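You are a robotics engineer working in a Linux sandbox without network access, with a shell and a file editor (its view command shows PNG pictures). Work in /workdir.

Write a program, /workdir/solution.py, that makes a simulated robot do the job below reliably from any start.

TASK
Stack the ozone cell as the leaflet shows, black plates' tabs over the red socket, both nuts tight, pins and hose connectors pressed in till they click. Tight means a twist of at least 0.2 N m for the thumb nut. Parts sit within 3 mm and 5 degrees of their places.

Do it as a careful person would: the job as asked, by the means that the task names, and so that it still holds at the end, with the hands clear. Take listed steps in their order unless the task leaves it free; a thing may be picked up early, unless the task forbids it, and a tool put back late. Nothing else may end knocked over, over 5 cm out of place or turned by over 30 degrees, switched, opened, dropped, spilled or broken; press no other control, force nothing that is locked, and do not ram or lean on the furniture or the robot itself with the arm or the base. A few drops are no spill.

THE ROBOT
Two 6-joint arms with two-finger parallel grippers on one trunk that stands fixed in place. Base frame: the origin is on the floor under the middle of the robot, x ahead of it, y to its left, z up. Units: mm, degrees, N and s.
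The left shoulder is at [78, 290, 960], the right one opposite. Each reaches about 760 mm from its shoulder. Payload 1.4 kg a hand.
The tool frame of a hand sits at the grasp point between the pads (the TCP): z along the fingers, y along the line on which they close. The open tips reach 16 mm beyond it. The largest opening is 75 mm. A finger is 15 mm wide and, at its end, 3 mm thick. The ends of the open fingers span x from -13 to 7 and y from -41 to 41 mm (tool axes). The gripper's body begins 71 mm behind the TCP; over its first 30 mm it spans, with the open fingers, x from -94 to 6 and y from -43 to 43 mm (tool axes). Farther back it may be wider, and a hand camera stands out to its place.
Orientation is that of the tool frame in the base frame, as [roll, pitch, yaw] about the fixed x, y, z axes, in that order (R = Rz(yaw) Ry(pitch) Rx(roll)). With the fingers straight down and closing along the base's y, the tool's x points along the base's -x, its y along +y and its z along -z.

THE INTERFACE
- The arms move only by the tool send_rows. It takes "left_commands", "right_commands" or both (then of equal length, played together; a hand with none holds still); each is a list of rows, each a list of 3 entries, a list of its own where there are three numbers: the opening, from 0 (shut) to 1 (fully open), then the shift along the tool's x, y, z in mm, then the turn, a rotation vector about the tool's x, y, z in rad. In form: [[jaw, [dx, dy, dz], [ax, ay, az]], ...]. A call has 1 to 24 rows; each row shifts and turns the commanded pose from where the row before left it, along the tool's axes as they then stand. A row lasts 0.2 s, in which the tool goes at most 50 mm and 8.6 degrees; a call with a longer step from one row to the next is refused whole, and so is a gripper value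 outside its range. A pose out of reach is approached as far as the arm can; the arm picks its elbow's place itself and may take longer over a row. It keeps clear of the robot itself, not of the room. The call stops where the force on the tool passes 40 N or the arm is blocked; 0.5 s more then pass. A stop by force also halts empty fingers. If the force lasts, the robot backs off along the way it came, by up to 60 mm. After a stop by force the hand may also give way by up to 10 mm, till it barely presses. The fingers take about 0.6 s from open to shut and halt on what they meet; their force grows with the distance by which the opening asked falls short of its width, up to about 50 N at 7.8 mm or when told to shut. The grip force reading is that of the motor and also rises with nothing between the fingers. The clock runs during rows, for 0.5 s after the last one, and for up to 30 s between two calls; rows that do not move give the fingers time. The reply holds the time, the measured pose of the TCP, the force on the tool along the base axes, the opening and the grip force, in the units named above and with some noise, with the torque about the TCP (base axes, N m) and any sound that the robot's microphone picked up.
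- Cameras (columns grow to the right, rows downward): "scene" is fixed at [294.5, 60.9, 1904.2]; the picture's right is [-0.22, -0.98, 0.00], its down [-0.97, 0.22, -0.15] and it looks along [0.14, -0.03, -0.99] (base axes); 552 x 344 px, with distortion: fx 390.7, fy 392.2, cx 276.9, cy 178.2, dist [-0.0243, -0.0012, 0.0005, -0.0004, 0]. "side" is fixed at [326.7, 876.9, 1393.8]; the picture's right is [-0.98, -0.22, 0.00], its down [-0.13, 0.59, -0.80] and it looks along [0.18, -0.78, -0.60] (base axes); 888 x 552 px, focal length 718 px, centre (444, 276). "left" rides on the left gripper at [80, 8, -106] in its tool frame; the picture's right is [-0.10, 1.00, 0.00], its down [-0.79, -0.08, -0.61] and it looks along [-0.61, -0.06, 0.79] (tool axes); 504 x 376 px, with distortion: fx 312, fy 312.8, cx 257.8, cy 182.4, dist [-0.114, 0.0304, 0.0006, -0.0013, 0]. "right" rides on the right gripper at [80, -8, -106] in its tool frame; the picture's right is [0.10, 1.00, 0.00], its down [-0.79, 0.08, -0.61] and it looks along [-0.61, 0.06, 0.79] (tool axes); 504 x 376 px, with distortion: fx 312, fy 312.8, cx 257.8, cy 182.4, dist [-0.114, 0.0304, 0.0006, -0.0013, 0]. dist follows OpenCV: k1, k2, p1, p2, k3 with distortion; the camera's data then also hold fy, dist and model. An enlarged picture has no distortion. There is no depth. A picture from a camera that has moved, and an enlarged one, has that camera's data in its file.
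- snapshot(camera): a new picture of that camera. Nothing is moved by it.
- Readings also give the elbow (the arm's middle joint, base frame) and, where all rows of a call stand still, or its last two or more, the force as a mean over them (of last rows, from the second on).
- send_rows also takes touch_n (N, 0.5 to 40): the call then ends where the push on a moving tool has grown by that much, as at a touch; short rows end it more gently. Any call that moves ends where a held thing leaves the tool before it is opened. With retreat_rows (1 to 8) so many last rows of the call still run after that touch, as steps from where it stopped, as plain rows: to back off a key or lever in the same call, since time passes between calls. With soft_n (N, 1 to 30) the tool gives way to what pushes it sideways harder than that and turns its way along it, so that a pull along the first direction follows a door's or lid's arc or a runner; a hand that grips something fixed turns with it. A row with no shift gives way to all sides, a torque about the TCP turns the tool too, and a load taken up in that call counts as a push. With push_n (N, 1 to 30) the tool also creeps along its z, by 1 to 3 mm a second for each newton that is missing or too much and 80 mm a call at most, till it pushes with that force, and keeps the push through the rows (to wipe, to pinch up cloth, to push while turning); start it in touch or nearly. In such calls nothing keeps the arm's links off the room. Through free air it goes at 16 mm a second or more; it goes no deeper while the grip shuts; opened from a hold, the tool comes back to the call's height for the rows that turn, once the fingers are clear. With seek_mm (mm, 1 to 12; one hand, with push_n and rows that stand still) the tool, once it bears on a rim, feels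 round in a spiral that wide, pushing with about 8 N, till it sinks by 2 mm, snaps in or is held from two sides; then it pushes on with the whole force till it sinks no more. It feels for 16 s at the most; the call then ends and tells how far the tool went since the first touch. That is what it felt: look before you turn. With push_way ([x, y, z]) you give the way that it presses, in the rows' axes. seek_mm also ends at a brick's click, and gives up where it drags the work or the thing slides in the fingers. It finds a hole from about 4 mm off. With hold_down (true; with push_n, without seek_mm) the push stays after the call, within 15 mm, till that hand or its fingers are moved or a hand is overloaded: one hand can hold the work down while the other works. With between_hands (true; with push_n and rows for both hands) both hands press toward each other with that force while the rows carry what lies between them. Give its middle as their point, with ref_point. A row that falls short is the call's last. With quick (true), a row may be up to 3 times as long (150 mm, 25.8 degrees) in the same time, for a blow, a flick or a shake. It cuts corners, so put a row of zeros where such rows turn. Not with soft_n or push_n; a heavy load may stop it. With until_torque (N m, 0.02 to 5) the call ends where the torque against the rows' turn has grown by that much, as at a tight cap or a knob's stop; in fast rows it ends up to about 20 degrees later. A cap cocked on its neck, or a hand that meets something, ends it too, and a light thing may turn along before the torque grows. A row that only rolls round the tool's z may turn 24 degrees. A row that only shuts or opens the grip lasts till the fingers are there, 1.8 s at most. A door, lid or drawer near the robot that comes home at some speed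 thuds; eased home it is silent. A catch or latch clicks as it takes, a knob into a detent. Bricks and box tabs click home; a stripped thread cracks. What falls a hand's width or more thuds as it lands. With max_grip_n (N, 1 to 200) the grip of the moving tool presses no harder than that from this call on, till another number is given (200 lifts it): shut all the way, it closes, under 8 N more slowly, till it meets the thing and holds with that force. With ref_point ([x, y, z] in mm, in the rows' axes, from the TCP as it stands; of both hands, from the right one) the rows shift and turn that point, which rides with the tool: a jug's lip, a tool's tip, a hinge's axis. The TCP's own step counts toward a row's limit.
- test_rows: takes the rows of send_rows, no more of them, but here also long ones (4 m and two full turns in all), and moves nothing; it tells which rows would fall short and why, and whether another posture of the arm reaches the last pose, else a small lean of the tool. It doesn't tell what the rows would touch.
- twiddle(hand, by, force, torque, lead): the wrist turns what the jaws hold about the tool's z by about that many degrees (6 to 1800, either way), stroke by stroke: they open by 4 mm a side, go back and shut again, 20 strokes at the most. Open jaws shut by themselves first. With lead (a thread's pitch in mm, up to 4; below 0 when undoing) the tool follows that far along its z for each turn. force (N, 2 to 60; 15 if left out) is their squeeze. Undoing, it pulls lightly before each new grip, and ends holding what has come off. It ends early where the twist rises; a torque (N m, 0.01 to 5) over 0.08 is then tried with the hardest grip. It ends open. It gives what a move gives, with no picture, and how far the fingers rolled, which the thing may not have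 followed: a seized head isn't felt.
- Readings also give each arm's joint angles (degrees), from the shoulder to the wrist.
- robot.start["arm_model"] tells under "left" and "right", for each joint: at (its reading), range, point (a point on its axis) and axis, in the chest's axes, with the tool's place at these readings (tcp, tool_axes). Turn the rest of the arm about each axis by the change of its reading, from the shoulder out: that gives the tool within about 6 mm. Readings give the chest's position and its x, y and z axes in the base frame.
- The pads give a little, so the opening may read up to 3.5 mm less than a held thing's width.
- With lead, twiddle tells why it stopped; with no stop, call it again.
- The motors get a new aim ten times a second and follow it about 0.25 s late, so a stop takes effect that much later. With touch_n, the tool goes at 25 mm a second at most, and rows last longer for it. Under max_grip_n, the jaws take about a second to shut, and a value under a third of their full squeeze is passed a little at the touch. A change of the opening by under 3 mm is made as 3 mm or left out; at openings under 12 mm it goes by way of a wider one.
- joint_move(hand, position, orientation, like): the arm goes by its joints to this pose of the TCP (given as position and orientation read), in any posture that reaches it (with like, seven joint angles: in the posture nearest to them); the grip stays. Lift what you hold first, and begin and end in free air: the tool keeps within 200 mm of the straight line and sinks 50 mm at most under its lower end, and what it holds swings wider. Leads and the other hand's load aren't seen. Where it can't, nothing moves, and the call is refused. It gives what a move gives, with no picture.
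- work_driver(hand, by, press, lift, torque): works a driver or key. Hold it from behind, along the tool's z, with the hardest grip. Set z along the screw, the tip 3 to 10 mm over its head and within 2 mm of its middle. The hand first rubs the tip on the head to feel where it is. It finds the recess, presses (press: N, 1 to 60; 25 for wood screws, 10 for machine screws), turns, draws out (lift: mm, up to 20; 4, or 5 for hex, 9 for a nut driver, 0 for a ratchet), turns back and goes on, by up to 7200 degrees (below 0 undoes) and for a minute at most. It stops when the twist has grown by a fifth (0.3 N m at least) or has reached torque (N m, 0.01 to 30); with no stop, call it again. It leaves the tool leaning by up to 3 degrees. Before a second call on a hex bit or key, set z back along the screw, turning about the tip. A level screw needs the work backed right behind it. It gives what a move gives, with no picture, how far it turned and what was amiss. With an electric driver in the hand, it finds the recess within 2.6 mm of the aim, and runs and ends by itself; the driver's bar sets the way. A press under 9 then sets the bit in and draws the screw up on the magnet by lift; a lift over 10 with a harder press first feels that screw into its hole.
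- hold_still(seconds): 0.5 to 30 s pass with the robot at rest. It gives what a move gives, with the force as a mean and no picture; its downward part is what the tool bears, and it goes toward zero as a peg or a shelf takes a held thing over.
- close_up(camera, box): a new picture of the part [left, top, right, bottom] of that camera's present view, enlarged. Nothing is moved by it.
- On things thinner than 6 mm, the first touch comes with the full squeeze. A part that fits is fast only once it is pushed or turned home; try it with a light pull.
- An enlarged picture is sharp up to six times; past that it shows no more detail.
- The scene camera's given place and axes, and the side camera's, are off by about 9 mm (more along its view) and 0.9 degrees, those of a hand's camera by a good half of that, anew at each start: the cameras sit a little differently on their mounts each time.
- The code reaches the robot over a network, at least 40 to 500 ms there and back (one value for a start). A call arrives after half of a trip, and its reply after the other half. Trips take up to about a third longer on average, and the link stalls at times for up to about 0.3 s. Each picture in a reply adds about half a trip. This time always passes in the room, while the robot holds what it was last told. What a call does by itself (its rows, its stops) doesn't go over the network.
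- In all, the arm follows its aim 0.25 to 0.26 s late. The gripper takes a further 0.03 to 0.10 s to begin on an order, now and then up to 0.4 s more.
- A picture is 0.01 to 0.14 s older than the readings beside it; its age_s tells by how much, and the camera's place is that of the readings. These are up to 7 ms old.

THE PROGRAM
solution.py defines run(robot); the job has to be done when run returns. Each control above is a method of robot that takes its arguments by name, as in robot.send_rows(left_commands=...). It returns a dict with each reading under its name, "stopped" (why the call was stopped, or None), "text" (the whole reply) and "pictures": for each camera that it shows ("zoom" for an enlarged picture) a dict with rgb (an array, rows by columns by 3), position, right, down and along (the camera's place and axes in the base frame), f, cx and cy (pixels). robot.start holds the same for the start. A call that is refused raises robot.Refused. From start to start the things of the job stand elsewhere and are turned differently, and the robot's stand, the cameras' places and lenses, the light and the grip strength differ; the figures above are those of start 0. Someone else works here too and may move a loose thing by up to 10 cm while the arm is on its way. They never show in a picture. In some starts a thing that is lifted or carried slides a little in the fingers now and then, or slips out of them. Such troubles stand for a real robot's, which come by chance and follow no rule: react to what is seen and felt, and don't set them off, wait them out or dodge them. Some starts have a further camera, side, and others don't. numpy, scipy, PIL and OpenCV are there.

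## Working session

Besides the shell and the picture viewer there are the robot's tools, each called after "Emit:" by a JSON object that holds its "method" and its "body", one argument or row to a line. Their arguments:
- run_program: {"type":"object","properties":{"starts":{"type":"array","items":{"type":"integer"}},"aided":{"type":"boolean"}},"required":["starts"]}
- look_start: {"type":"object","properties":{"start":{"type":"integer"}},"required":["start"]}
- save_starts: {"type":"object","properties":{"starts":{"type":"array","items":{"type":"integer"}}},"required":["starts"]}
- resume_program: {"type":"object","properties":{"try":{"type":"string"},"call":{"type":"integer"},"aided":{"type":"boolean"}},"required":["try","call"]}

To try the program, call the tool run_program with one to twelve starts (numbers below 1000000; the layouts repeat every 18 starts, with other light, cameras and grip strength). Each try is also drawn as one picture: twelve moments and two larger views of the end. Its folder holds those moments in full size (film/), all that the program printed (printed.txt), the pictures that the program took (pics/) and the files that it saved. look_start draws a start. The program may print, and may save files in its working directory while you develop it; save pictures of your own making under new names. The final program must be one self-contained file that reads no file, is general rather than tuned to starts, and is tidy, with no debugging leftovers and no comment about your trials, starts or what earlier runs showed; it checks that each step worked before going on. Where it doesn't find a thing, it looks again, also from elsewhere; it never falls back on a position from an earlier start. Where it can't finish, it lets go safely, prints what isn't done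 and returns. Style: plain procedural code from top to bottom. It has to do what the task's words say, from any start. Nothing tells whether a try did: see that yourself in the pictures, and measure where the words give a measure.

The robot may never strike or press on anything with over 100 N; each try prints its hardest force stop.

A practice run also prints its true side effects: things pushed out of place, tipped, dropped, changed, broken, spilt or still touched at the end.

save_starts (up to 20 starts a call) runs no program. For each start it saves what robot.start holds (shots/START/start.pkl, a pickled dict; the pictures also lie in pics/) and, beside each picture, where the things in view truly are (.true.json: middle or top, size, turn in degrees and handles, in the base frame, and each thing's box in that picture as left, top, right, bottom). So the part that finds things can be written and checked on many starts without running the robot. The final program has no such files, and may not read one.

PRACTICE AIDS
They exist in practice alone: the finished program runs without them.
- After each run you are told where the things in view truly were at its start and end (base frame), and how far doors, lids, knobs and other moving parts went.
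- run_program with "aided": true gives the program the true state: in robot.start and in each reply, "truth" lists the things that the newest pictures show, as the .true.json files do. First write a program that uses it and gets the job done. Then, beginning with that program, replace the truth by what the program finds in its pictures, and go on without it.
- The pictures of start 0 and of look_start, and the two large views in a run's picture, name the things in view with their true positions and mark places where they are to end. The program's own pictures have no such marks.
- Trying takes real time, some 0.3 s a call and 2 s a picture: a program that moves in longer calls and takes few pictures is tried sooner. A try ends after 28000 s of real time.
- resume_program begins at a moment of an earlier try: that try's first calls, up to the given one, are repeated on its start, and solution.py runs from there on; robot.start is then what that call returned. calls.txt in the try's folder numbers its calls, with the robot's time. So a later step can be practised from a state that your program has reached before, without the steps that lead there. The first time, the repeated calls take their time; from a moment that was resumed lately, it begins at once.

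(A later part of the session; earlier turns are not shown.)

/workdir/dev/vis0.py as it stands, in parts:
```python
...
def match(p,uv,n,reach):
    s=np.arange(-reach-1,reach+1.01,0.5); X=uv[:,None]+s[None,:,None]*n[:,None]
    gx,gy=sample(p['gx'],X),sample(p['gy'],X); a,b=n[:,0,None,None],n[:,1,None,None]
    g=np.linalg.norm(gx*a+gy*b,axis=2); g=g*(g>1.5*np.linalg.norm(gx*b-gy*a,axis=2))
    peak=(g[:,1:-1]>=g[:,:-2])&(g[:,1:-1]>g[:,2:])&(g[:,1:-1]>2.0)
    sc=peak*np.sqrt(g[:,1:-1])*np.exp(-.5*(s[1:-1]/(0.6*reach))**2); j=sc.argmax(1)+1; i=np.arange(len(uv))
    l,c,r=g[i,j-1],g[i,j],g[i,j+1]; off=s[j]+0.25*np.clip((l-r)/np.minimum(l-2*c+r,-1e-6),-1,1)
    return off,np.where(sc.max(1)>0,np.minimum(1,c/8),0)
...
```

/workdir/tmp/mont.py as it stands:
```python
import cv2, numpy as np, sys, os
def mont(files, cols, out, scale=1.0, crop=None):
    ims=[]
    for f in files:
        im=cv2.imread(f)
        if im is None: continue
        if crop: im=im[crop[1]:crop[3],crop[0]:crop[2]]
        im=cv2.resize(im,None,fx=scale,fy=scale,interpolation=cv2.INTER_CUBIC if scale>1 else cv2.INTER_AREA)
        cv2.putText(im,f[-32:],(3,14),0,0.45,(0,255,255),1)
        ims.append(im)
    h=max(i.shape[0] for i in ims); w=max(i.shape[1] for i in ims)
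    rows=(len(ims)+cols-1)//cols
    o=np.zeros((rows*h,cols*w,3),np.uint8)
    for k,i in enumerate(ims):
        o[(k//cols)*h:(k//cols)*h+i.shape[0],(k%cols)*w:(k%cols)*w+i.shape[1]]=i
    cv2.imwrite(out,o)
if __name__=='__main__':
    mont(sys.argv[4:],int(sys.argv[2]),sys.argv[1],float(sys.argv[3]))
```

Emit:
{"method": "run_program", "body": {
  "starts": [90,91,92,93,94,95,98,99,101,103,104,107]
}}

```text
start 90: the program ran to its end; ended at 2584 s after 1156 calls; force stops 0; side effects: none; picture: runs/046_start90/film.png
truly, at the start (base frame, mm): cell gasket middle [444.0, 368.0, 759.0], turned -89.0 degrees; anode plate middle [610.0, 387.0, 758.0], turned -89.0 degrees; cell gasket middle [527.0, 369.0, 759.0], turned -89.0 degrees; cathode plate middle [693.0, 388.0, 758.0], turned -89.0 degrees; cell gasket middle [400.0, -180.0, 759.0], turned -90.0 degrees; anode plate middle [649.0, -163.0, 758.0], turned -90.0 degrees; cell gasket middle [483.0, -180.0, 759.0], turned -90.0 degrees; cathode plate middle [566.0, -163.0, 758.0], turned -90.0 degrees; cell gasket middle [717.0, 22.0, 759.0], turned -90.0 degrees; end plate middle [667.0, 190.0, 749.0], turned 94.0 degrees; spacer bush middle [481.0, -63.0, 745.0], turned 43.0 degrees; spacer bush middle [380.0, 376.0, 745.0], turned -109.0 degrees; thumb nut middle [440.0, -18.0, 748.0], turned 90.0 degrees; hose connector middle [364.0, -434.0, 748.0], turned -147.0 degrees; red terminal pin middle [471.0, -353.0, 787.0], turned -158.0 degrees; thumb nut middle [413.0, 33.0, 748.0], turned 88.0 degrees
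truly, at the end (base frame, mm): cell gasket middle [550.0, 90.0, 784.0], turned 90.0 degrees; anode plate middle [551.0, 107.0, 774.0], turned -90.0 degrees; cell gasket middle [549.0, 91.0, 770.0], turned 90.0 degrees; cathode plate middle [549.0, 74.0, 794.0], turned 90.0 degrees; cell gasket middle [549.0, 89.0, 791.0], turned -90.0 degrees; anode plate middle [551.0, 107.0, 787.0], turned -90.0 degrees; cell gasket middle [551.0, 91.0, 777.0], turned -90.0 degrees; cathode plate middle [551.0, 72.0, 780.0], turned 90.0 degrees; cell gasket middle [550.0, 91.0, 798.0], turned -90.0 degrees; end plate middle [549.0, 91.0, 809.0], turned 90.0 degrees; spacer bush middle [550.0, 28.0, 817.0], turned 28.0 degrees; spacer bush middle [550.0, 152.0, 817.0], turned -170.0 degrees; thumb nut middle [550.0, 152.0, 830.0], turned 164.0 degrees; hose connector middle [549.0, 111.0, 827.0], turned -137.0 degrees; red terminal pin middle [550.0, 188.0, 795.0], turned 33.0 degrees; thumb nut middle [550.0, 28.0, 830.0], turned 11.0 degrees
Trying again: a pose is out of reach
Trying again: the fingers do not get down beside the connector
Trying again: the fingers do not get down beside the connector

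start 91: the program ran to its end; ended at 2565 s after 974 calls; force stops 0; side effects: none; picture: runs/046_start91/film.png
truly, at the start (base frame, mm): cell gasket middle [73.0, 570.0, 759.0], turned -43.0 degrees; anode plate middle [175.0, 702.0, 758.0], turned -43.0 degrees; cell gasket middle [130.0, 631.0, 759.0], turned -43.0 degrees; cathode plate middle [232.0, 763.0, 758.0], turned -43.0 degrees; cell gasket middle [469.0, 103.0, 759.0], turned -45.0 degrees; anode plate middle [632.0, 292.0, 758.0], turned -45.0 degrees; cell gasket middle [527.0, 162.0, 759.0], turned -45.0 degrees; cathode plate middle [574.0, 233.0, 758.0], turned -45.0 degrees; cell gasket middle [507.0, 428.0, 759.0], turned -49.0 degrees; end plate middle [380.0, 576.0, 749.0], turned -32.0 degrees; spacer bush middle [401.0, 212.0, 745.0], turned -82.0 degrees; spacer bush middle [196.0, 487.0, 745.0], turned 144.0 degrees; thumb nut middle [225.0, 369.0, 748.0], turned -77.0 degrees; hose connector middle [641.0, 230.0, 756.0], turned 124.0 degrees; red terminal pin middle [687.0, 117.0, 787.0], turned -134.0 degrees; thumb nut middle [282.0, 339.0, 748.0], turned -20.0 degrees
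truly, at the end (base frame, mm): cell gasket middle [361.0, 416.0, 784.0], turned 135.0 degrees; anode plate middle [350.0, 429.0, 787.0], turned -45.0 degrees; cell gasket middle [361.0, 418.0, 770.0], turned 135.0 degrees; cathode plate middle [373.0, 405.0, 780.0], turned 135.0 degrees; cell gasket middle [361.0, 416.0, 791.0], turned -44.0 degrees; anode plate middle [348.0, 429.0, 774.0], turned -45.0 degrees; cell gasket middle [361.0, 417.0, 777.0], turned -45.0 degrees; cathode plate middle [373.0, 406.0, 794.0], turned 135.0 degrees; cell gasket middle [360.0, 417.0, 798.0], turned -45.0 degrees; end plate middle [361.0, 417.0, 809.0], turned 135.0 degrees; spacer bush middle [316.0, 461.0, 817.0], turned -52.0 degrees; spacer bush middle [404.0, 373.0, 817.0], turned 66.0 degrees; thumb nut middle [404.0, 373.0, 830.0], turned -97.0 degrees; hose connector middle [347.0, 431.0, 827.0], turned -117.0 degrees; red terminal pin middle [291.0, 487.0, 795.0], turned -151.0 degrees; thumb nut middle [317.0, 461.0, 830.0], turned 92.0 degrees

start 92: the program ran to its end; ended at 1048 s after 476 calls; force stops 0; side effects: none; picture: runs/046_start92/film.png
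truly, at the start (base frame, mm): cell gasket middle [410.0, 327.0, 759.0], turned -79.0 degrees; anode plate middle [570.0, 375.0, 758.0], turned -79.0 degrees; cell gasket middle [492.0, 342.0, 759.0], turned -79.0 degrees; cathode plate middle [651.0, 390.0, 758.0], turned -79.0 degrees; cell gasket middle [364.0, -254.0, 759.0], turned -86.0 degrees; anode plate middle [611.0, -221.0, 758.0], turned -86.0 degrees; cell gasket middle [446.0, -248.0, 759.0], turned -86.0 degrees; cathode plate middle [528.0, -226.0, 758.0], turned -86.0 degrees; cell gasket middle [617.0, -37.0, 759.0], turned -107.0 degrees; end plate middle [653.0, 147.0, 749.0], turned -67.0 degrees; spacer bush middle [327.0, 110.0, 745.0], turned 61.0 degrees; spacer bush middle [382.0, 106.0, 745.0], turned -33.0 degrees; thumb nut middle [392.0, 183.0, 748.0], turned 23.0 degrees; hose connector middle [454.0, -468.0, 748.0], turned -17.0 degrees; red terminal pin middle [463.0, -402.0, 787.0], turned -175.0 degrees; thumb nut middle [345.0, 21.0, 748.0], turned 44.0 degrees
truly, at the end (base frame, mm): cell gasket middle [501.0, 40.0, 784.0], turned 90.0 degrees; anode plate middle [500.0, 58.0, 788.0], turned -90.0 degrees; cell gasket middle [501.0, 39.0, 770.0], turned 90.0 degrees; cathode plate middle [500.0, 24.0, 781.0], turned 90.0 degrees; cell gasket middle [501.0, 41.0, 791.0], turned -90.0 degrees; anode plate middle [500.0, 57.0, 774.0], turned -90.0 degrees; cell gasket middle [500.0, 40.0, 777.0], turned 90.0 degrees; cathode plate middle [500.0, 23.0, 795.0], turned 90.0 degrees; cell gasket middle [500.0, 40.0, 798.0], turned -90.0 degrees; end plate middle [501.0, 41.0, 829.0], turned -90.0 degrees; spacer bush middle [327.0, 110.0, 745.0], turned 61.0 degrees; spacer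 bush middle [382.0, 106.0, 745.0], turned -33.0 degrees; thumb nut middle [392.0, 183.0, 748.0], turned 23.0 degrees; hose connector middle [454.0, -468.0, 748.0], turned -17.0 degrees; red terminal pin middle [463.0, -402.0, 787.0], turned -175.0 degrees; thumb nut middle [343.0, 24.0, 748.0], turned 44.0 degrees
Trying again: no end plate can be reached
Trying again: no end plate can be reached
Trying again: no end plate can be reached
Trying again: no end plate can be reached
Trying again: no end plate can be reached
Trying again: no end plate can be reached
Stopped: too many mishaps in a row. Not done: end plate, bush, bush, nut, nut, red pin, black pin, connector, connector

start 93: the program ran to its end; ended at 2643 s after 1109 calls; force stops 0; side effects: none; picture: runs/046_start93/film.png
truly, at the start (base frame, mm): cell gasket middle [423.0, 344.0, 759.0], turned -83.0 degrees; anode plate middle [586.0, 381.0, 758.0], turned -83.0 degrees; cell gasket middle [506.0, 354.0, 759.0], turned -83.0 degrees; cathode plate middle [668.0, 391.0, 758.0], turned -83.0 degrees; cell gasket middle [360.0, -225.0, 759.0], turned -93.0 degrees; anode plate middle [609.0, -222.0, 758.0], turned -93.0 degrees; cell gasket middle [442.0, -230.0, 759.0], turned -93.0 degrees; cathode plate middle [526.0, -217.0, 758.0], turned -93.0 degrees; cell gasket middle [649.0, -41.0, 759.0], turned -84.0 degrees; end plate middle [646.0, 152.0, 749.0], turned -101.0 degrees; spacer bush middle [311.0, -60.0, 745.0], turned -103.0 degrees; spacer bush middle [528.0, 245.0, 745.0], turned -51.0 degrees; thumb nut middle [408.0, 181.0, 748.0], turned 127.0 degrees; hose connector middle [514.0, -432.0, 748.0], turned 176.0 degrees; red terminal pin middle [500.0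, -375.0, 787.0], turned 180.0 degrees; thumb nut middle [305.0, 55.0, 748.0], turned -125.0 degrees
truly, at the end (base frame, mm): cell gasket middle [501.0, 39.0, 784.0], turned 90.0 degrees; anode plate middle [501.0, 56.0, 774.0], turned -90.0 degrees; cell gasket middle [500.0, 39.0, 770.0], turned 90.0 degrees; cathode plate middle [501.0, 22.0, 794.0], turned 90.0 degrees; cell gasket middle [499.0, 41.0, 791.0], turned -90.0 degrees; anode plate middle [501.0, 58.0, 787.0], turned -90.0 degrees; cell gasket middle [501.0, 41.0, 777.0], turned -90.0 degrees; cathode plate middle [500.0, 23.0, 780.0], turned 90.0 degrees; cell gasket middle [500.0, 41.0, 798.0], turned -90.0 degrees; end plate middle [500.0, 40.0, 809.0], turned -90.0 degrees; spacer bush middle [500.0, 101.0, 817.0], turned 120.0 degrees; spacer bush middle [499.0, -22.0, 817.0], turned -136.0 degrees; thumb nut middle [500.0, -22.0, 830.0], turned 80.0 degrees; hose connector middle [500.0, 60.0, 828.0], turned -131.0 degrees; red terminal pin middle [500.0, 138.0, 795.0], turned -89.0 degrees; thumb nut middle [500.0, 102.0, 830.0], turned 135.0 degrees
Trying again: the bush is not where it was

start 94: the program ran to its end; ended at 2681 s after 1175 calls; force stops 0; side effects: none; picture: runs/046_start94/film.png
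truly, at the start (base frame, mm): cell gasket middle [331.0, 463.0, 759.0], turned -96.0 degrees; anode plate middle [498.0, 463.0, 758.0], turned -96.0 degrees; cell gasket middle [414.0, 455.0, 759.0], turned -96.0 degrees; cathode plate middle [580.0, 455.0, 758.0], turned -96.0 degrees; cell gasket middle [290.0, -145.0, 759.0], turned -87.0 degrees; anode plate middle [538.0, -117.0, 758.0], turned -87.0 degrees; cell gasket middle [373.0, -141.0, 759.0], turned -87.0 degrees; cathode plate middle [455.0, -120.0, 758.0], turned -87.0 degrees; cell gasket middle [599.0, 72.0, 759.0], turned -92.0 degrees; end plate middle [610.0, 254.0, 749.0], turned -69.0 degrees; spacer bush middle [353.0, -16.0, 745.0], turned 19.0 degrees; spacer bush middle [392.0, 295.0, 745.0], turned 89.0 degrees; thumb nut middle [283.0, 110.0, 748.0], turned -84.0 degrees; hose connector middle [250.0, 2.0, 748.0], turned 168.0 degrees; red terminal pin middle [428.0, -310.0, 787.0], turned 158.0 degrees; thumb nut middle [276.0, 215.0, 748.0], turned -101.0 degrees
truly, at the end (base frame, mm): cell gasket middle [450.0, 141.0, 784.0], turned 90.0 degrees; anode plate middle [449.0, 158.0, 774.0], turned -90.0 degrees; cell gasket middle [451.0, 140.0, 770.0], turned 90.0 degrees; cathode plate middle [450.0, 123.0, 794.0], turned 90.0 degrees; cell gasket middle [451.0, 140.0, 791.0], turned -90.0 degrees; anode plate middle [450.0, 157.0, 787.0], turned -90.0 degrees; cell gasket middle [451.0, 140.0, 777.0], turned -90.0 degrees; cathode plate middle [450.0, 123.0, 780.0], turned 90.0 degrees; cell gasket middle [451.0, 141.0, 798.0], turned -90.0 degrees; end plate middle [451.0, 140.0, 809.0], turned -90.0 degrees; spacer bush middle [449.0, 202.0, 817.0], turned 46.0 degrees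; spacer bush middle [450.0, 78.0, 817.0], turned 149.0 degrees; thumb nut middle [450.0, 202.0, 830.0], turned -103.0 degrees; hose connector middle [451.0, 160.0, 827.0], turned -139.0 degrees; red terminal pin middle [450.0, 238.0, 795.0], turned 58.0 degrees; thumb nut middle [450.0, 78.0, 830.0], turned 129.0 degrees
Trying again: the pin does not find its socket
Trying again: the connector is not where it was

start 95: the program ran to its end; ended at 2825 s after 1166 calls; force stops 0; side effects: none; picture: runs/046_start95/film.png
truly, at the start (base frame, mm): cell gasket middle [437.0, 288.0, 759.0], turned -81.0 degrees; anode plate middle [599.0, 329.0, 758.0], turned -81.0 degrees; cell gasket middle [519.0, 300.0, 759.0], turned -81.0 degrees; cathode plate middle [681.0, 341.0, 758.0], turned -81.0 degrees; cell gasket middle [404.0, -304.0, 759.0], turned -90.0 degrees; anode plate middle [653.0, -286.0, 758.0], turned -90.0 degrees; cell gasket middle [487.0, -304.0, 759.0], turned -90.0 degrees; cathode plate middle [570.0, -286.0, 758.0], turned -90.0 degrees; cell gasket middle [665.0, -90.0, 759.0], turned -90.0 degrees; end plate middle [675.0, 77.0, 749.0], turned -93.0 degrees; spacer bush middle [558.0, 169.0, 745.0], turned -117.0 degrees; spacer bush middle [422.0, 58.0, 745.0], turned 164.0 degrees; thumb nut middle [401.0, -6.0, 748.0], turned 7.0 degrees; hose connector middle [722.0, -352.0, 748.0], turned 55.0 degrees; red terminal pin middle [515.0, -458.0, 787.0], turned -158.0 degrees; thumb nut middle [373.0, 87.0, 748.0], turned -16.0 degrees
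truly, at the end (base frame, mm): cell gasket middle [550.0, -10.0, 791.0], turned -90.0 degrees; anode plate middle [550.0, 7.0, 773.0], turned -90.0 degrees; cell gasket middle [550.0, -10.0, 770.0], turned -90.0 degrees; cathode plate middle [550.0, -28.0, 794.0], turned 90.0 degrees; cell gasket middle [550.0, -11.0, 784.0], turned 90.0 degrees; anode plate middle [549.0, 7.0, 787.0], turned -90.0 degrees; cell gasket middle [549.0, -11.0, 777.0], turned -90.0 degrees; cathode plate middle [549.0, -28.0, 780.0], turned 90.0 degrees; cell gasket middle [550.0, -10.0, 798.0], turned 90.0 degrees; end plate middle [550.0, -10.0, 809.0], turned -90.0 degrees; spacer bush middle [550.0, -72.0, 817.0], turned -92.0 degrees; spacer bush middle [549.0, 52.0, 817.0], turned 179.0 degrees; thumb nut middle [550.0, 52.0, 830.0], turned 28.0 degrees; hose connector middle [550.0, -29.0, 828.0], turned 164.0 degrees; red terminal pin middle [550.0, 88.0, 795.0], turned -110.0 degrees; thumb nut middle [550.0, -72.0, 830.0], turned -96.0 degrees
Trying again: the fingers missed the bush
Trying again: the connector has not clicked

start 98: the program ran to its end; ended at 2058 s after 944 calls; force stops 0; side effects: none; picture: runs/046_start98/film.png
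truly, at the start (base frame, mm): cell gasket middle [309.0, 365.0, 759.0], turned -89.0 degrees; anode plate middle [474.0, 385.0, 758.0], turned -89.0 degrees; cell gasket middle [392.0, 367.0, 759.0], turned -89.0 degrees; cathode plate middle [557.0, 386.0, 758.0], turned -89.0 degrees; cell gasket middle [279.0, -182.0, 759.0], turned -93.0 degrees; anode plate middle [529.0, -177.0, 758.0], turned -93.0 degrees; cell gasket middle [362.0, -186.0, 759.0], turned -93.0 degrees; cathode plate middle [446.0, -173.0, 758.0], turned -93.0 degrees; cell gasket middle [588.0, 16.0, 759.0], turned -93.0 degrees; end plate middle [594.0, 186.0, 749.0], turned -84.0 degrees; spacer bush middle [328.0, 503.0, 745.0], turned -144.0 degrees; spacer bush middle [274.0, 104.0, 745.0], turned 89.0 degrees; thumb nut middle [331.0, 90.0, 748.0], turned -108.0 degrees; hose connector middle [548.0, -385.0, 748.0], turned 174.0 degrees; red terminal pin middle [433.0, -315.0, 787.0], turned 178.0 degrees; thumb nut middle [367.0, -12.0, 748.0], turned 16.0 degrees
truly, at the end (base frame, mm): cell gasket middle [451.0, 89.0, 784.0], turned 90.0 degrees; anode plate middle [451.0, 107.0, 773.0], turned -90.0 degrees; cell gasket middle [450.0, 90.0, 770.0], turned 90.0 degrees; cathode plate middle [451.0, 72.0, 794.0], turned 90.0 degrees; cell gasket middle [451.0, 89.0, 791.0], turned -90.0 degrees; anode plate middle [450.0, 108.0, 787.0], turned -90.0 degrees; cell gasket middle [449.0, 89.0, 777.0], turned -90.0 degrees; cathode plate middle [450.0, 72.0, 780.0], turned 90.0 degrees; cell gasket middle [451.0, 90.0, 798.0], turned -90.0 degrees; end plate middle [449.0, 91.0, 809.0], turned -90.0 degrees; spacer bush middle [450.0, 28.0, 817.0], turned 142.0 degrees; spacer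 bush middle [450.0, 152.0, 817.0], turned 164.0 degrees; thumb nut middle [450.0, 28.0, 830.0], turned -35.0 degrees; hose connector middle [449.0, 111.0, 827.0], turned 166.0 degrees; red terminal pin middle [450.0, 188.0, 795.0], turned -60.0 degrees; thumb nut middle [450.0, 152.0, 830.0], turned 71.0 degrees
Trying again: the fingers do not get down beside the connector
Trying again: the fingers do not get down beside the connector

start 99: the program ran to its end; ended at 3776 s after 1492 calls; force stops 0; side effects: cell tail is still touched; picture: runs/046_start99/film.png
truly, at the start (base frame, mm): cell gasket middle [356.0, 327.0, 759.0], turned -94.0 degrees; anode plate middle [523.0, 332.0, 758.0], turned -94.0 degrees; cell gasket middle [439.0, 321.0, 759.0], turned -94.0 degrees; cathode plate middle [606.0, 326.0, 758.0], turned -94.0 degrees; cell gasket middle [383.0, -248.0, 759.0], turned -91.0 degrees; anode plate middle [632.0, -234.0, 758.0], turned -91.0 degrees; cell gasket middle [466.0, -249.0, 759.0], turned -91.0 degrees; cathode plate middle [549.0, -233.0, 758.0], turned -91.0 degrees; cell gasket middle [650.0, -49.0, 759.0], turned -95.0 degrees; end plate middle [614.0, 126.0, 749.0], turned -90.0 degrees; spacer bush middle [408.0, -93.0, 745.0], turned 67.0 degrees; spacer bush middle [411.0, 146.0, 745.0], turned 102.0 degrees; thumb nut middle [336.0, 136.0, 748.0], turned -175.0 degrees; hose connector middle [383.0, -454.0, 748.0], turned 147.0 degrees; red terminal pin middle [494.0, -399.0, 787.0], turned -176.0 degrees; thumb nut middle [376.0, 50.0, 748.0], turned 90.0 degrees
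truly, at the end (base frame, mm): cell gasket middle [499.0, 40.0, 784.0], turned 90.0 degrees; anode plate middle [500.0, 58.0, 774.0], turned -90.0 degrees; cell gasket middle [500.0, 40.0, 770.0], turned 90.0 degrees; cathode plate middle [500.0, 23.0, 794.0], turned 90.0 degrees; cell gasket middle [500.0, 40.0, 791.0], turned -90.0 degrees; anode plate middle [500.0, 57.0, 787.0], turned -90.0 degrees; cell gasket middle [501.0, 41.0, 777.0], turned -90.0 degrees; cathode plate middle [501.0, 24.0, 780.0], turned 90.0 degrees; cell gasket middle [500.0, 40.0, 798.0], turned -90.0 degrees; end plate middle [501.0, 40.0, 809.0], turned 90.0 degrees; spacer bush middle [500.0, -22.0, 817.0], turned 22.0 degrees; spacer bush middle [499.0, 102.0, 817.0], turned 160.0 degrees; thumb nut middle [500.0, 102.0, 830.0], turned -129.0 degrees; hose connector middle [501.0, 60.0, 828.0], turned -118.0 degrees; red terminal pin middle [500.0, 138.0, 795.0], turned -101.0 degrees; thumb nut middle [500.0, -22.0, 830.0], turned 146.0 degrees
Trying again: the fingers do not get down beside the connector
Trying again: the connector does not go into its place
Trying again: the connector does not go into its place
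EXC

start 101: the program ran to its end; ended at 2709 s after 1163 calls; force stops 0; side effects: none; picture: runs/046_start101/film.png
truly, at the start (base frame, mm): cell gasket middle [325.0, 472.0, 759.0], turned -99.0 degrees; anode plate middle [491.0, 463.0, 758.0], turned -99.0 degrees; cell gasket middle [407.0, 459.0, 759.0], turned -99.0 degrees; cathode plate middle [573.0, 450.0, 758.0], turned -99.0 degrees; cell gasket middle [300.0, -130.0, 759.0], turned -90.0 degrees; anode plate middle [549.0, -113.0, 758.0], turned -90.0 degrees; cell gasket middle [383.0, -130.0, 759.0], turned -90.0 degrees; cathode plate middle [466.0, -113.0, 758.0], turned -90.0 degrees; cell gasket middle [618.0, 52.0, 759.0], turned -99.0 degrees; end plate middle [610.0, 224.0, 749.0], turned 92.0 degrees; spacer bush middle [350.0, 123.0, 745.0], turned 144.0 degrees; spacer bush middle [300.0, 124.0, 745.0], turned -85.0 degrees; thumb nut middle [379.0, -18.0, 748.0], turned 112.0 degrees; hose connector middle [618.0, -100.0, 748.0], turned -58.0 degrees; red terminal pin middle [567.0, -317.0, 787.0], turned 157.0 degrees; thumb nut middle [253.0, 40.0, 748.0], turned 140.0 degrees
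truly, at the end (base frame, mm): cell gasket middle [450.0, 140.0, 784.0], turned 90.0 degrees; anode plate middle [451.0, 157.0, 774.0], turned -90.0 degrees; cell gasket middle [450.0, 140.0, 770.0], turned 90.0 degrees; cathode plate middle [451.0, 123.0, 794.0], turned 90.0 degrees; cell gasket middle [449.0, 139.0, 791.0], turned -90.0 degrees; anode plate middle [450.0, 156.0, 787.0], turned -90.0 degrees; cell gasket middle [449.0, 140.0, 777.0], turned -90.0 degrees; cathode plate middle [451.0, 122.0, 780.0], turned 90.0 degrees; cell gasket middle [450.0, 140.0, 798.0], turned -90.0 degrees; end plate middle [450.0, 140.0, 809.0], turned 90.0 degrees; spacer bush middle [449.0, 78.0, 817.0], turned -138.0 degrees; spacer bush middle [450.0, 201.0, 817.0], turned -60.0 degrees; thumb nut middle [450.0, 202.0, 830.0], turned 60.0 degrees; hose connector middle [450.0, 120.0, 827.0], turned 119.0 degrees; red terminal pin middle [450.0, 238.0, 795.0], turned -161.0 degrees; thumb nut middle [450.0, 78.0, 830.0], turned 137.0 degrees
Trying again: the pin does not find its socket
Trying again: the fingers do not get down beside the connector
Trying again: the fingers do not get down beside the connector

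start 103: the program ran to its end; ended at 2916 s after 1155 calls; force stops 0; side effects: none; picture: runs/046_start103/film.png
truly, at the start (base frame, mm): cell gasket middle [342.0, 422.0, 759.0], turned -87.0 degrees; anode plate middle [507.0, 448.0, 758.0], turned -87.0 degrees; cell gasket middle [425.0, 427.0, 759.0], turned -87.0 degrees; cathode plate middle [590.0, 452.0, 758.0], turned -87.0 degrees; cell gasket middle [361.0, -117.0, 759.0], turned -94.0 degrees; anode plate middle [611.0, -117.0, 758.0], turned -94.0 degrees; cell gasket middle [444.0, -123.0, 759.0], turned -94.0 degrees; cathode plate middle [528.0, -112.0, 758.0], turned -94.0 degrees; cell gasket middle [613.0, 60.0, 759.0], turned -87.0 degrees; end plate middle [653.0, 227.0, 749.0], turned -90.0 degrees; spacer bush middle [485.0, 316.0, 745.0], turned 99.0 degrees; spacer bush middle [447.0, 318.0, 745.0], turned -123.0 degrees; thumb nut middle [382.0, 58.0, 748.0], turned 173.0 degrees; hose connector middle [576.0, -92.0, 764.0], turned -107.0 degrees; red terminal pin middle [521.0, -275.0, 787.0], turned -180.0 degrees; thumb nut middle [682.0, -24.0, 748.0], turned 95.0 degrees
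truly, at the end (base frame, mm): cell gasket middle [499.0, 140.0, 784.0], turned 90.0 degrees; anode plate middle [500.0, 156.0, 787.0], turned -90.0 degrees; cell gasket middle [501.0, 139.0, 770.0], turned 90.0 degrees; cathode plate middle [500.0, 123.0, 780.0], turned 90.0 degrees; cell gasket middle [500.0, 139.0, 791.0], turned -90.0 degrees; anode plate middle [500.0, 156.0, 774.0], turned -90.0 degrees; cell gasket middle [499.0, 139.0, 777.0], turned -90.0 degrees; cathode plate middle [500.0, 122.0, 794.0], turned 90.0 degrees; cell gasket middle [499.0, 140.0, 798.0], turned -90.0 degrees; end plate middle [500.0, 140.0, 809.0], turned 90.0 degrees; spacer bush middle [499.0, 78.0, 817.0], turned -99.0 degrees; spacer bush middle [500.0, 201.0, 817.0], turned 101.0 degrees; thumb nut middle [500.0, 202.0, 830.0], turned 114.0 degrees; hose connector middle [500.0, 160.0, 827.0], turned -89.0 degrees; red terminal pin middle [500.0, 238.0, 795.0], turned -102.0 degrees; thumb nut middle [500.0, 78.0, 830.0], turned -128.0 degrees
Trying again: the pin does not pass the tabs
Trying again: a pose is out of reach

start 104: the program ran to its end; ended at 2524 s after 1053 calls; force stops 0; side effects: none; picture: runs/046_start104/film.png
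truly, at the start (base frame, mm): cell gasket middle [375.0, 358.0, 759.0], turned -91.0 degrees; anode plate middle [541.0, 372.0, 758.0], turned -91.0 degrees; cell gasket middle [458.0, 357.0, 759.0], turned -91.0 degrees; cathode plate middle [624.0, 371.0, 758.0], turned -91.0 degrees; cell gasket middle [350.0, -212.0, 759.0], turned -96.0 degrees; anode plate middle [600.0, -221.0, 758.0], turned -96.0 degrees; cell gasket middle [433.0, -220.0, 759.0], turned -96.0 degrees; cathode plate middle [517.0, -212.0, 758.0], turned -96.0 degrees; cell gasket middle [646.0, 3.0, 759.0], turned -68.0 degrees; end plate middle [645.0, 183.0, 749.0], turned -113.0 degrees; spacer bush middle [401.0, 138.0, 745.0], turned 103.0 degrees; spacer bush middle [483.0, 231.0, 745.0], turned -168.0 degrees; thumb nut middle [326.0, 50.0, 748.0], turned -121.0 degrees; hose connector middle [621.0, -398.0, 748.0], turned 148.0 degrees; red terminal pin middle [467.0, -398.0, 787.0], turned 172.0 degrees; thumb nut middle [350.0, 196.0, 748.0], turned -108.0 degrees
truly, at the end (base frame, mm): cell gasket middle [501.0, 40.0, 784.0], turned 90.0 degrees; anode plate middle [500.0, 57.0, 774.0], turned -90.0 degrees; cell gasket middle [500.0, 40.0, 770.0], turned 90.0 degrees; cathode plate middle [500.0, 23.0, 794.0], turned 90.0 degrees; cell gasket middle [501.0, 40.0, 791.0], turned -90.0 degrees; anode plate middle [499.0, 57.0, 787.0], turned -90.0 degrees; cell gasket middle [500.0, 40.0, 777.0], turned -90.0 degrees; cathode plate middle [500.0, 23.0, 780.0], turned 90.0 degrees; cell gasket middle [500.0, 39.0, 798.0], turned -91.0 degrees; end plate middle [500.0, 40.0, 809.0], turned -90.0 degrees; spacer bush middle [500.0, 102.0, 817.0], turned -63.0 degrees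; spacer bush middle [500.0, -22.0, 817.0], turned 120.0 degrees; thumb nut middle [500.0, 102.0, 830.0], turned 164.0 degrees; hose connector middle [500.0, 60.0, 829.0], turned -121.0 degrees; red terminal pin middle [500.0, 138.0, 795.0], turned 13.0 degrees; thumb nut middle [500.0, -22.0, 830.0], turned -127.0 degrees
Trying again: the pin does not find its socket

start 107: the program ran to its end; ended at 2630 s after 1157 calls; force stops 1, the hardest at 40 N; side effects: none; picture: runs/046_start107/film.png
truly, at the start (base frame, mm): cell gasket middle [367.0, 292.0, 759.0], turned -81.0 degrees; anode plate middle [529.0, 333.0, 758.0], turned -81.0 degrees; cell gasket middle [449.0, 304.0, 759.0], turned -81.0 degrees; cathode plate middle [611.0, 346.0, 758.0], turned -81.0 degrees; cell gasket middle [397.0, -217.0, 759.0], turned -99.0 degrees; anode plate middle [646.0, -240.0, 758.0], turned -99.0 degrees; cell gasket middle [479.0, -230.0, 759.0], turned -99.0 degrees; cathode plate middle [564.0, -227.0, 758.0], turned -99.0 degrees; cell gasket middle [666.0, -40.0, 759.0], turned -93.0 degrees; end plate middle [619.0, 135.0, 749.0], turned 93.0 degrees; spacer bush middle [392.0, 89.0, 745.0], turned 52.0 degrees; spacer bush middle [300.0, 94.0, 745.0], turned 169.0 degrees; thumb nut middle [327.0, 19.0, 748.0], turned -167.0 degrees; hose connector middle [315.0, -374.0, 748.0], turned -156.0 degrees; red terminal pin middle [527.0, -397.0, 787.0], turned 180.0 degrees; thumb nut middle [524.0, 196.0, 748.0], turned 86.0 degrees
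truly, at the end (base frame, mm): cell gasket middle [499.0, 41.0, 784.0], turned 90.0 degrees; anode plate middle [500.0, 58.0, 774.0], turned -90.0 degrees; cell gasket middle [501.0, 40.0, 770.0], turned 90.0 degrees; cathode plate middle [500.0, 24.0, 794.0], turned 90.0 degrees; cell gasket middle [500.0, 40.0, 791.0], turned -90.0 degrees; anode plate middle [500.0, 58.0, 787.0], turned -90.0 degrees; cell gasket middle [500.0, 40.0, 777.0], turned -90.0 degrees; cathode plate middle [499.0, 23.0, 780.0], turned 90.0 degrees; cell gasket middle [500.0, 40.0, 798.0], turned -90.0 degrees; end plate middle [499.0, 41.0, 809.0], turned -90.0 degrees; spacer bush middle [499.0, -22.0, 817.0], turned 50.0 degrees; spacer bush middle [500.0, 101.0, 817.0], turned -119.0 degrees; thumb nut middle [500.0, 102.0, 830.0], turned 173.0 degrees; hose connector middle [499.0, 21.0, 828.0], turned 140.0 degrees; red terminal pin middle [500.0, 138.0, 795.0], turned -134.0 degrees; thumb nut middle [500.0, -22.0, 830.0], turned 8.0 degrees
Trying again: the grey plate does not show in the fingers
Trying again: the grey plate does not show in the fingers
```

```bash
cd /workdir; for s in 90 91 92 93 94 95 98 99 101 103 104 107; do echo "$s snaps: $(grep -c ' left True' runs/046_start$s/log.txt) $(tail -1 runs/046_start$s/log.txt | cut -c1-80)"; done; echo; awk '/CK 8 /{f=1} f' runs/046_start92/log.txt | cut -c1-190 | head -40
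```

```text
90 snaps: 4 1153 aim left [2.1 -0.1 1. 0.1 0.4 -0.1]
91 snaps: 4 972 aim left [0.8 1.4 2.8 -0.3 0.1 0.1]
92 snaps: 0 474 aim right [1.7 0.4 2.1 0. 0.3 -0. ]
93 snaps: 4 1106 aim left [1. 1.1 0.6 0. 0.2 -0. ]
94 snaps: 4 1173 aim left [1.1 1. 1.9 -0.3 0.2 0.1]
95 snaps: 4 1163 aim right [1.8 -0.6 0.2 -0. 0.3 0. ]
98 snaps: 4 941 aim left [-3.2 -1. 2.7 0.3 -0.1 0.3]
99 snaps: 3 1493 CK exc clock 3775.8 real 3701
101 snaps: 4 1160 aim right [-3.4 0.7 3.3 -0.2 -0.1 -0.3]
103 snaps: 4 1152 aim left [-3.1 -1.5 3.3 0.3 -0.1 0.4]
104 snaps: 4 1050 aim right [-0.6 0.4 0.7 -0.2 -0.1 -0.3]
107 snaps: 4 1154 aim left [1.2 0.2 1.5 -0. 0.3 -0.1]

377 CK 8 clock 865.1 real 792
377 move end plate [648.5 146.8 739.7] l[w52 45/0>45/0 d0]
385 look end plate (0.90 332 6.50) [648.3 146.6 739.8] <p385>
389 down 0.73 [-1. 0.4 0.7] (-2.20 0.20 1.90)
396 base (gasket base nut) (0.77 113 4.04) [-0.2 0.1 0.6 -1.5 -0.9 0.8] <p396>
396 held end plate (0.75 0.78) 298 [-2.3 -0.1 -0.4 1. 7.3 -0.9] 51.3
396 near <p396>
399 land 0 0.00 0.00 0.53 [-0.6 1.5 86.5] tilt[0.6 -0.7] F[0.2 1.3 -0.3] 51.3
401 ledge 0 0 0 73.3 (-0.60 0.10 1.80)
402 low 57.0 72.5 (-0.90 1.60 2.10) 51.3
405 set 0.00 [-0. 0. 0. -0. 0. 0.] <p405>
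409 inspect end plate (0.00 0.98 0.92 0.92 -0.06 0.41 0.43 0.92 0.92 0.92 0.92 0.93 0.27) [500. 40.1 757. ] [0. 0. 1.] <p409>
409 TROUBLE no end plate can be reached 
411 aim left [0.5 -1.7 2.8 0.3 -0.1 -0.1]
415 aim right [0.7 0.2 1.3 -0. 0.1 -0. ]
422 TROUBLE no end plate can be reached 
423 aim left [1.2 -0.2 1.9 0. 0.3 0.1]
426 aim right [1.5 0.3 2. 0. 0.4 0. ]
433 TROUBLE no end plate can be reached 
436 aim left [1. -0.1 1.3 0. 0. 0. ]
439 aim right [1.1 -0.4 1.5 0. 0. 0.1]
446 TROUBLE no end plate can be reached 
447 aim left [0.8 -0.6 1.5 -0. 0.2 0.1]
450 aim right [1.5 0.1 1.9 -0.1 0.3 0. ]
457 TROUBLE no end plate can be reached 
460 aim left [1.3 -0.4 1.7 0. 0. 0. ]
463 aim right [1.1 -0.2 1.5 0. 0. 0. ]
470 TROUBLE no end plate can be reached 
471 aim left [0.9 -0.5 1.4 -0. 0.2 0.1]
474 aim right [1.7 0.4 2.1 0. 0.3 -0. ]
```

```bash
cd /workdir && python3 tmp/mont.py tmp/a.png 2 0.8 runs/046_start92/p396.jpg runs/046_start92/p405.jpg runs/046_start92/p409.jpg runs/046_start92/p385.jpg; grep -h " ledge \| low " runs/04[56]_start*/log.txt | awk '$2=="ledge"{l=$0; next} {print l" | "$0}' | awk '{print}' | python3 -c "
import sys,re
import numpy as np
R=[]
for l in sys.stdin:
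    m=re.match(r'\d+ ledge (\S+) (\S+) (\S+) (\S+) \((.*?)\) \| \d+ low (\S+) (\S+) \((.*?)\) (\S+)',l)
    if m: R.append([float(m.group(k)) for k in (1,2,3,4,6,7,9)]+[float(m.group(5).split()[2])])
R=np.array(R); np.set_printoptions(precision=1,suppress=True,linewidth=150)
for z in np.unique(R[:,4]):
    r=R[R[:,4]==z]; print(z,len(r),'shifted',(np.abs(r[:,:3]).sum(1)>0).sum(),'ledge h',np.percentile(r[:,3],[0,50,90,100]),'low',np.percentile(r[:,5],[0,50,90,100]))
print(R[R[:,3]>69.5][R[R[:,3]>69.5][:,4]<60])
"
```

```text
24.0 23 shifted 7 ledge h [63.9 66.6 68.  73. ] low [28.6 31.4 32.9 34.8]
29.0 23 shifted 4 ledge h [61.9 66.5 68.6 72.6] low [36.9 39.2 43.4 45.7]
31.0 23 shifted 8 ledge h [63.5 67.  69.3 71. ] low [36.7 39.  41.6 42.6]
36.0 23 shifted 7 ledge h [64.4 66.1 69.3 70.7] low [43.7 45.8 48.8 50.8]
38.0 23 shifted 8 ledge h [63.8 66.8 68.6 69.6] low [43.5 46.  48.1 52. ]
43.0 23 shifted 7 ledge h [64.7 66.7 69.6 73.5] low [51.2 52.6 56.  57. ]
45.0 23 shifted 7 ledge h [65.  66.6 67.9 70. ] low [49.5 52.8 54.4 54.6]
50.0 23 shifted 6 ledge h [60.7 66.4 69.5 74. ] low [55.6 59.4 63.8 72.4]
52.0 22 shifted 5 ledge h [63.3 66.2 68.1 69.7] low [58.4 60.6 61.7 63.4]
57.0 22 shifted 9 ledge h [62.9 67.4 68.4 73.3] low [58.1 59.8 62.4 72.5]
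69.0 42 shifted 5 ledge h [68.5 70.3 71.7 72.6] low [69.5 71.3 72.9 74.4]
[[ 0.   3.   0.  73.2 50.  72.4 51.1  2.8]
 [ 0.   0.   0.  69.7 52.  59.8  8.9  0.9]
 [ 0.   0.   0.  69.6 50.  59.9 51.5 -0.1]
 [ 0.   0.  -3.4 70.7 36.  46.7 50.9  2.2]
 [ 0.   3.   0.  74.  50.  59.4 51.4  3.3]
 [ 0.   3.   0.  69.6 38.  48.8  8.8  1.2]
 [ 0.   3.   0.  73.5 43.  51.3 51.   0.2]
 [ 0.   3.   0.  69.8 43.  52.2 51.   0.6]
 [ 0.   0.   0.  73.  24.  29.8  9.2  5.3]
 [ 0.   0.   0.  69.8 36.  50.4 50.9 -0.6]
 [ 0.   0.   0.  73.3 57.  72.5 51.3  1.8]
 [ 0.   0.   0.  71.  31.  39.9  8.8  1.5]
 [ 0.   3.   0.  70.3 31.  40.2  8.8  0.3]
 [ 0.   3.   0.  71.  43.  52.6 51.   0.9]
 [ 0.   3.   0.  70.  45.  54.4  8.8  0.7]
 [ 0.   0.   0.  72.6 29.  38.2 51.2  3.3]]
```

```bash
cd /workdir && awk '/CK 16 /{f=1} f' runs/046_start99/log.txt | grep -v " push [368] \|  at \| near \| base " | cut -c1-150 | head -90
```

```text
1368 CK 16 clock 3459.2 real 3426
1368 move connector [670.8 -181.8 748.6] r[w47 35/0>35/0 d1]@633,-446,748
1378 look connector (0.42 312 1.57) [671.1 -183.1 749.3] <p1378>
1385 down 2.40 [0.4 -0.5 2.4] (-0.50 -0.70 6.50)
1392 held connector (0.15 0.18) 470 [-0. 0. -0. 0. 0. 0.] 45.4
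1397 move connector [632.2 -446.1 748. ] r[w16 45/0>-45/0 d0]
1402 look connector (0.49 277 2.91) [631.9 -448.2 748. ] <p1402>
1409 down 1.27 [-1.6 1.7 1.3] (-4.30 1.00 4.10)
1418 held connector (0.43 0.44) 395 [0.2 -0. -0.5 0.1 -0.1 0.1] 14.1
1419 over [-20.3 0.6 103.7] tilt[0.1 0.3] F[-2.3 1.4 -1.1] 
1422 land 0 0.00 0.00 0.17 [-20.2 -0.8 75.2] tilt[0.1 1. ] F[-1.5 0.6 1.3] 14.1
1426 push 0 [-21.2 -1.9 75.8] tilt[0. 1.1] F[-4.4 1.2 -0.8]
1428 held connector (0.45 0.45) 316 [-0.1 -0. 0.1 -0.1 0.1 -0.1] 14.1
1428 at [-20. -1.2 75.7] tilt[0. 1.1] F[-4.4 1.2 -0.8]
1436 land 1 -0.50 -0.25 0.73 [-21. -0. 75.] tilt[0.3 1. ] F[-0.1 0.6 1. ] 14.1
1440 push 0 [-21.3 -0.3 75.5] tilt[-0. 1.4] F[0.8 -0.9 1.1]
1440 at [-21.3 -0.3 75.6] tilt[-0. 1.4] F[0.8 -0.9 1.1]
1444 land 2 0.00 -0.75 0.19 [-19.9 -1.4 75. ] tilt[0.3 0.5] F[-2. -0.2 1.5] 14.1
1448 push 0 [-19.6 -0.9 75.4] tilt[0. 1.] F[-2.6 2.4 0.5]
1448 at [-19.6 -0.8 75.5] tilt[0. 1.] F[-2.6 2.4 0.5]
1456 land 3 0.00 1.00 0.86 [-21.1 1.2 75.2] tilt[0.2 0.6] F[-1. 0.1 1.4] 14.1
1460 push 0 [-22.1 1.9 75.6] tilt[0.4 1.3] F[-1.2 0.3 0.2]
1462 held connector (0.45 0.45) 315 [-0. -0. 0. -0.1 0.1 -0.1] 14.1
1462 at [-23.3 1. 75.7] tilt[0.6 1.4] F[-1.2 0.3 0.2]
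1463 anew 3 0.86
1465 aim right [-1.5 1.3 2.2 -0.4 -0. -0.2]
1470 held connector (0.43 0.43) 405 [-0. -0. 0.1 -0.1 -0.3 -0.1] 14.1
1477 land 4 0.50 0.50 0.31 [-19.4 -0. 75.3] tilt[-0.3 0.9] F[-2.5 0.9 1.2] 14.1
1481 push 0 [-19.8 -0.2 75.5] tilt[0.2 1.2] F[-1.3 1.3 1.8]
1481 at [-19.8 -0.2 75.7] tilt[0.2 1.2] F[-1.3 1.3 1.8]
1485 land 5 1.00 -0.75 0.26 [-19.3 -1.3 75.5] tilt[0.1 1.1] F[-0.7 0.2 0.6] 14.1
1489 push 0 [-20.2 -2.4 75.9] tilt[0.3 1.4] F[-1.1 1.1 1.2]
1489 at [-20.2 -2.5 75.8] tilt[0.3 1.4] F[-1.1 1.1 1.2]
1493 EXC * 3 + [q + (back - q) * (1 - s) ** 2 for s in np.arange(1, 13) / 12] + [q], pace=0.4) ~~~~^^^^^^^^^^^^^^^^^^^^^^^^^^^^^^^^^^^^^^^^^^^^^^^^^^^
1493 CK exc clock 3775.8 real 3701
```

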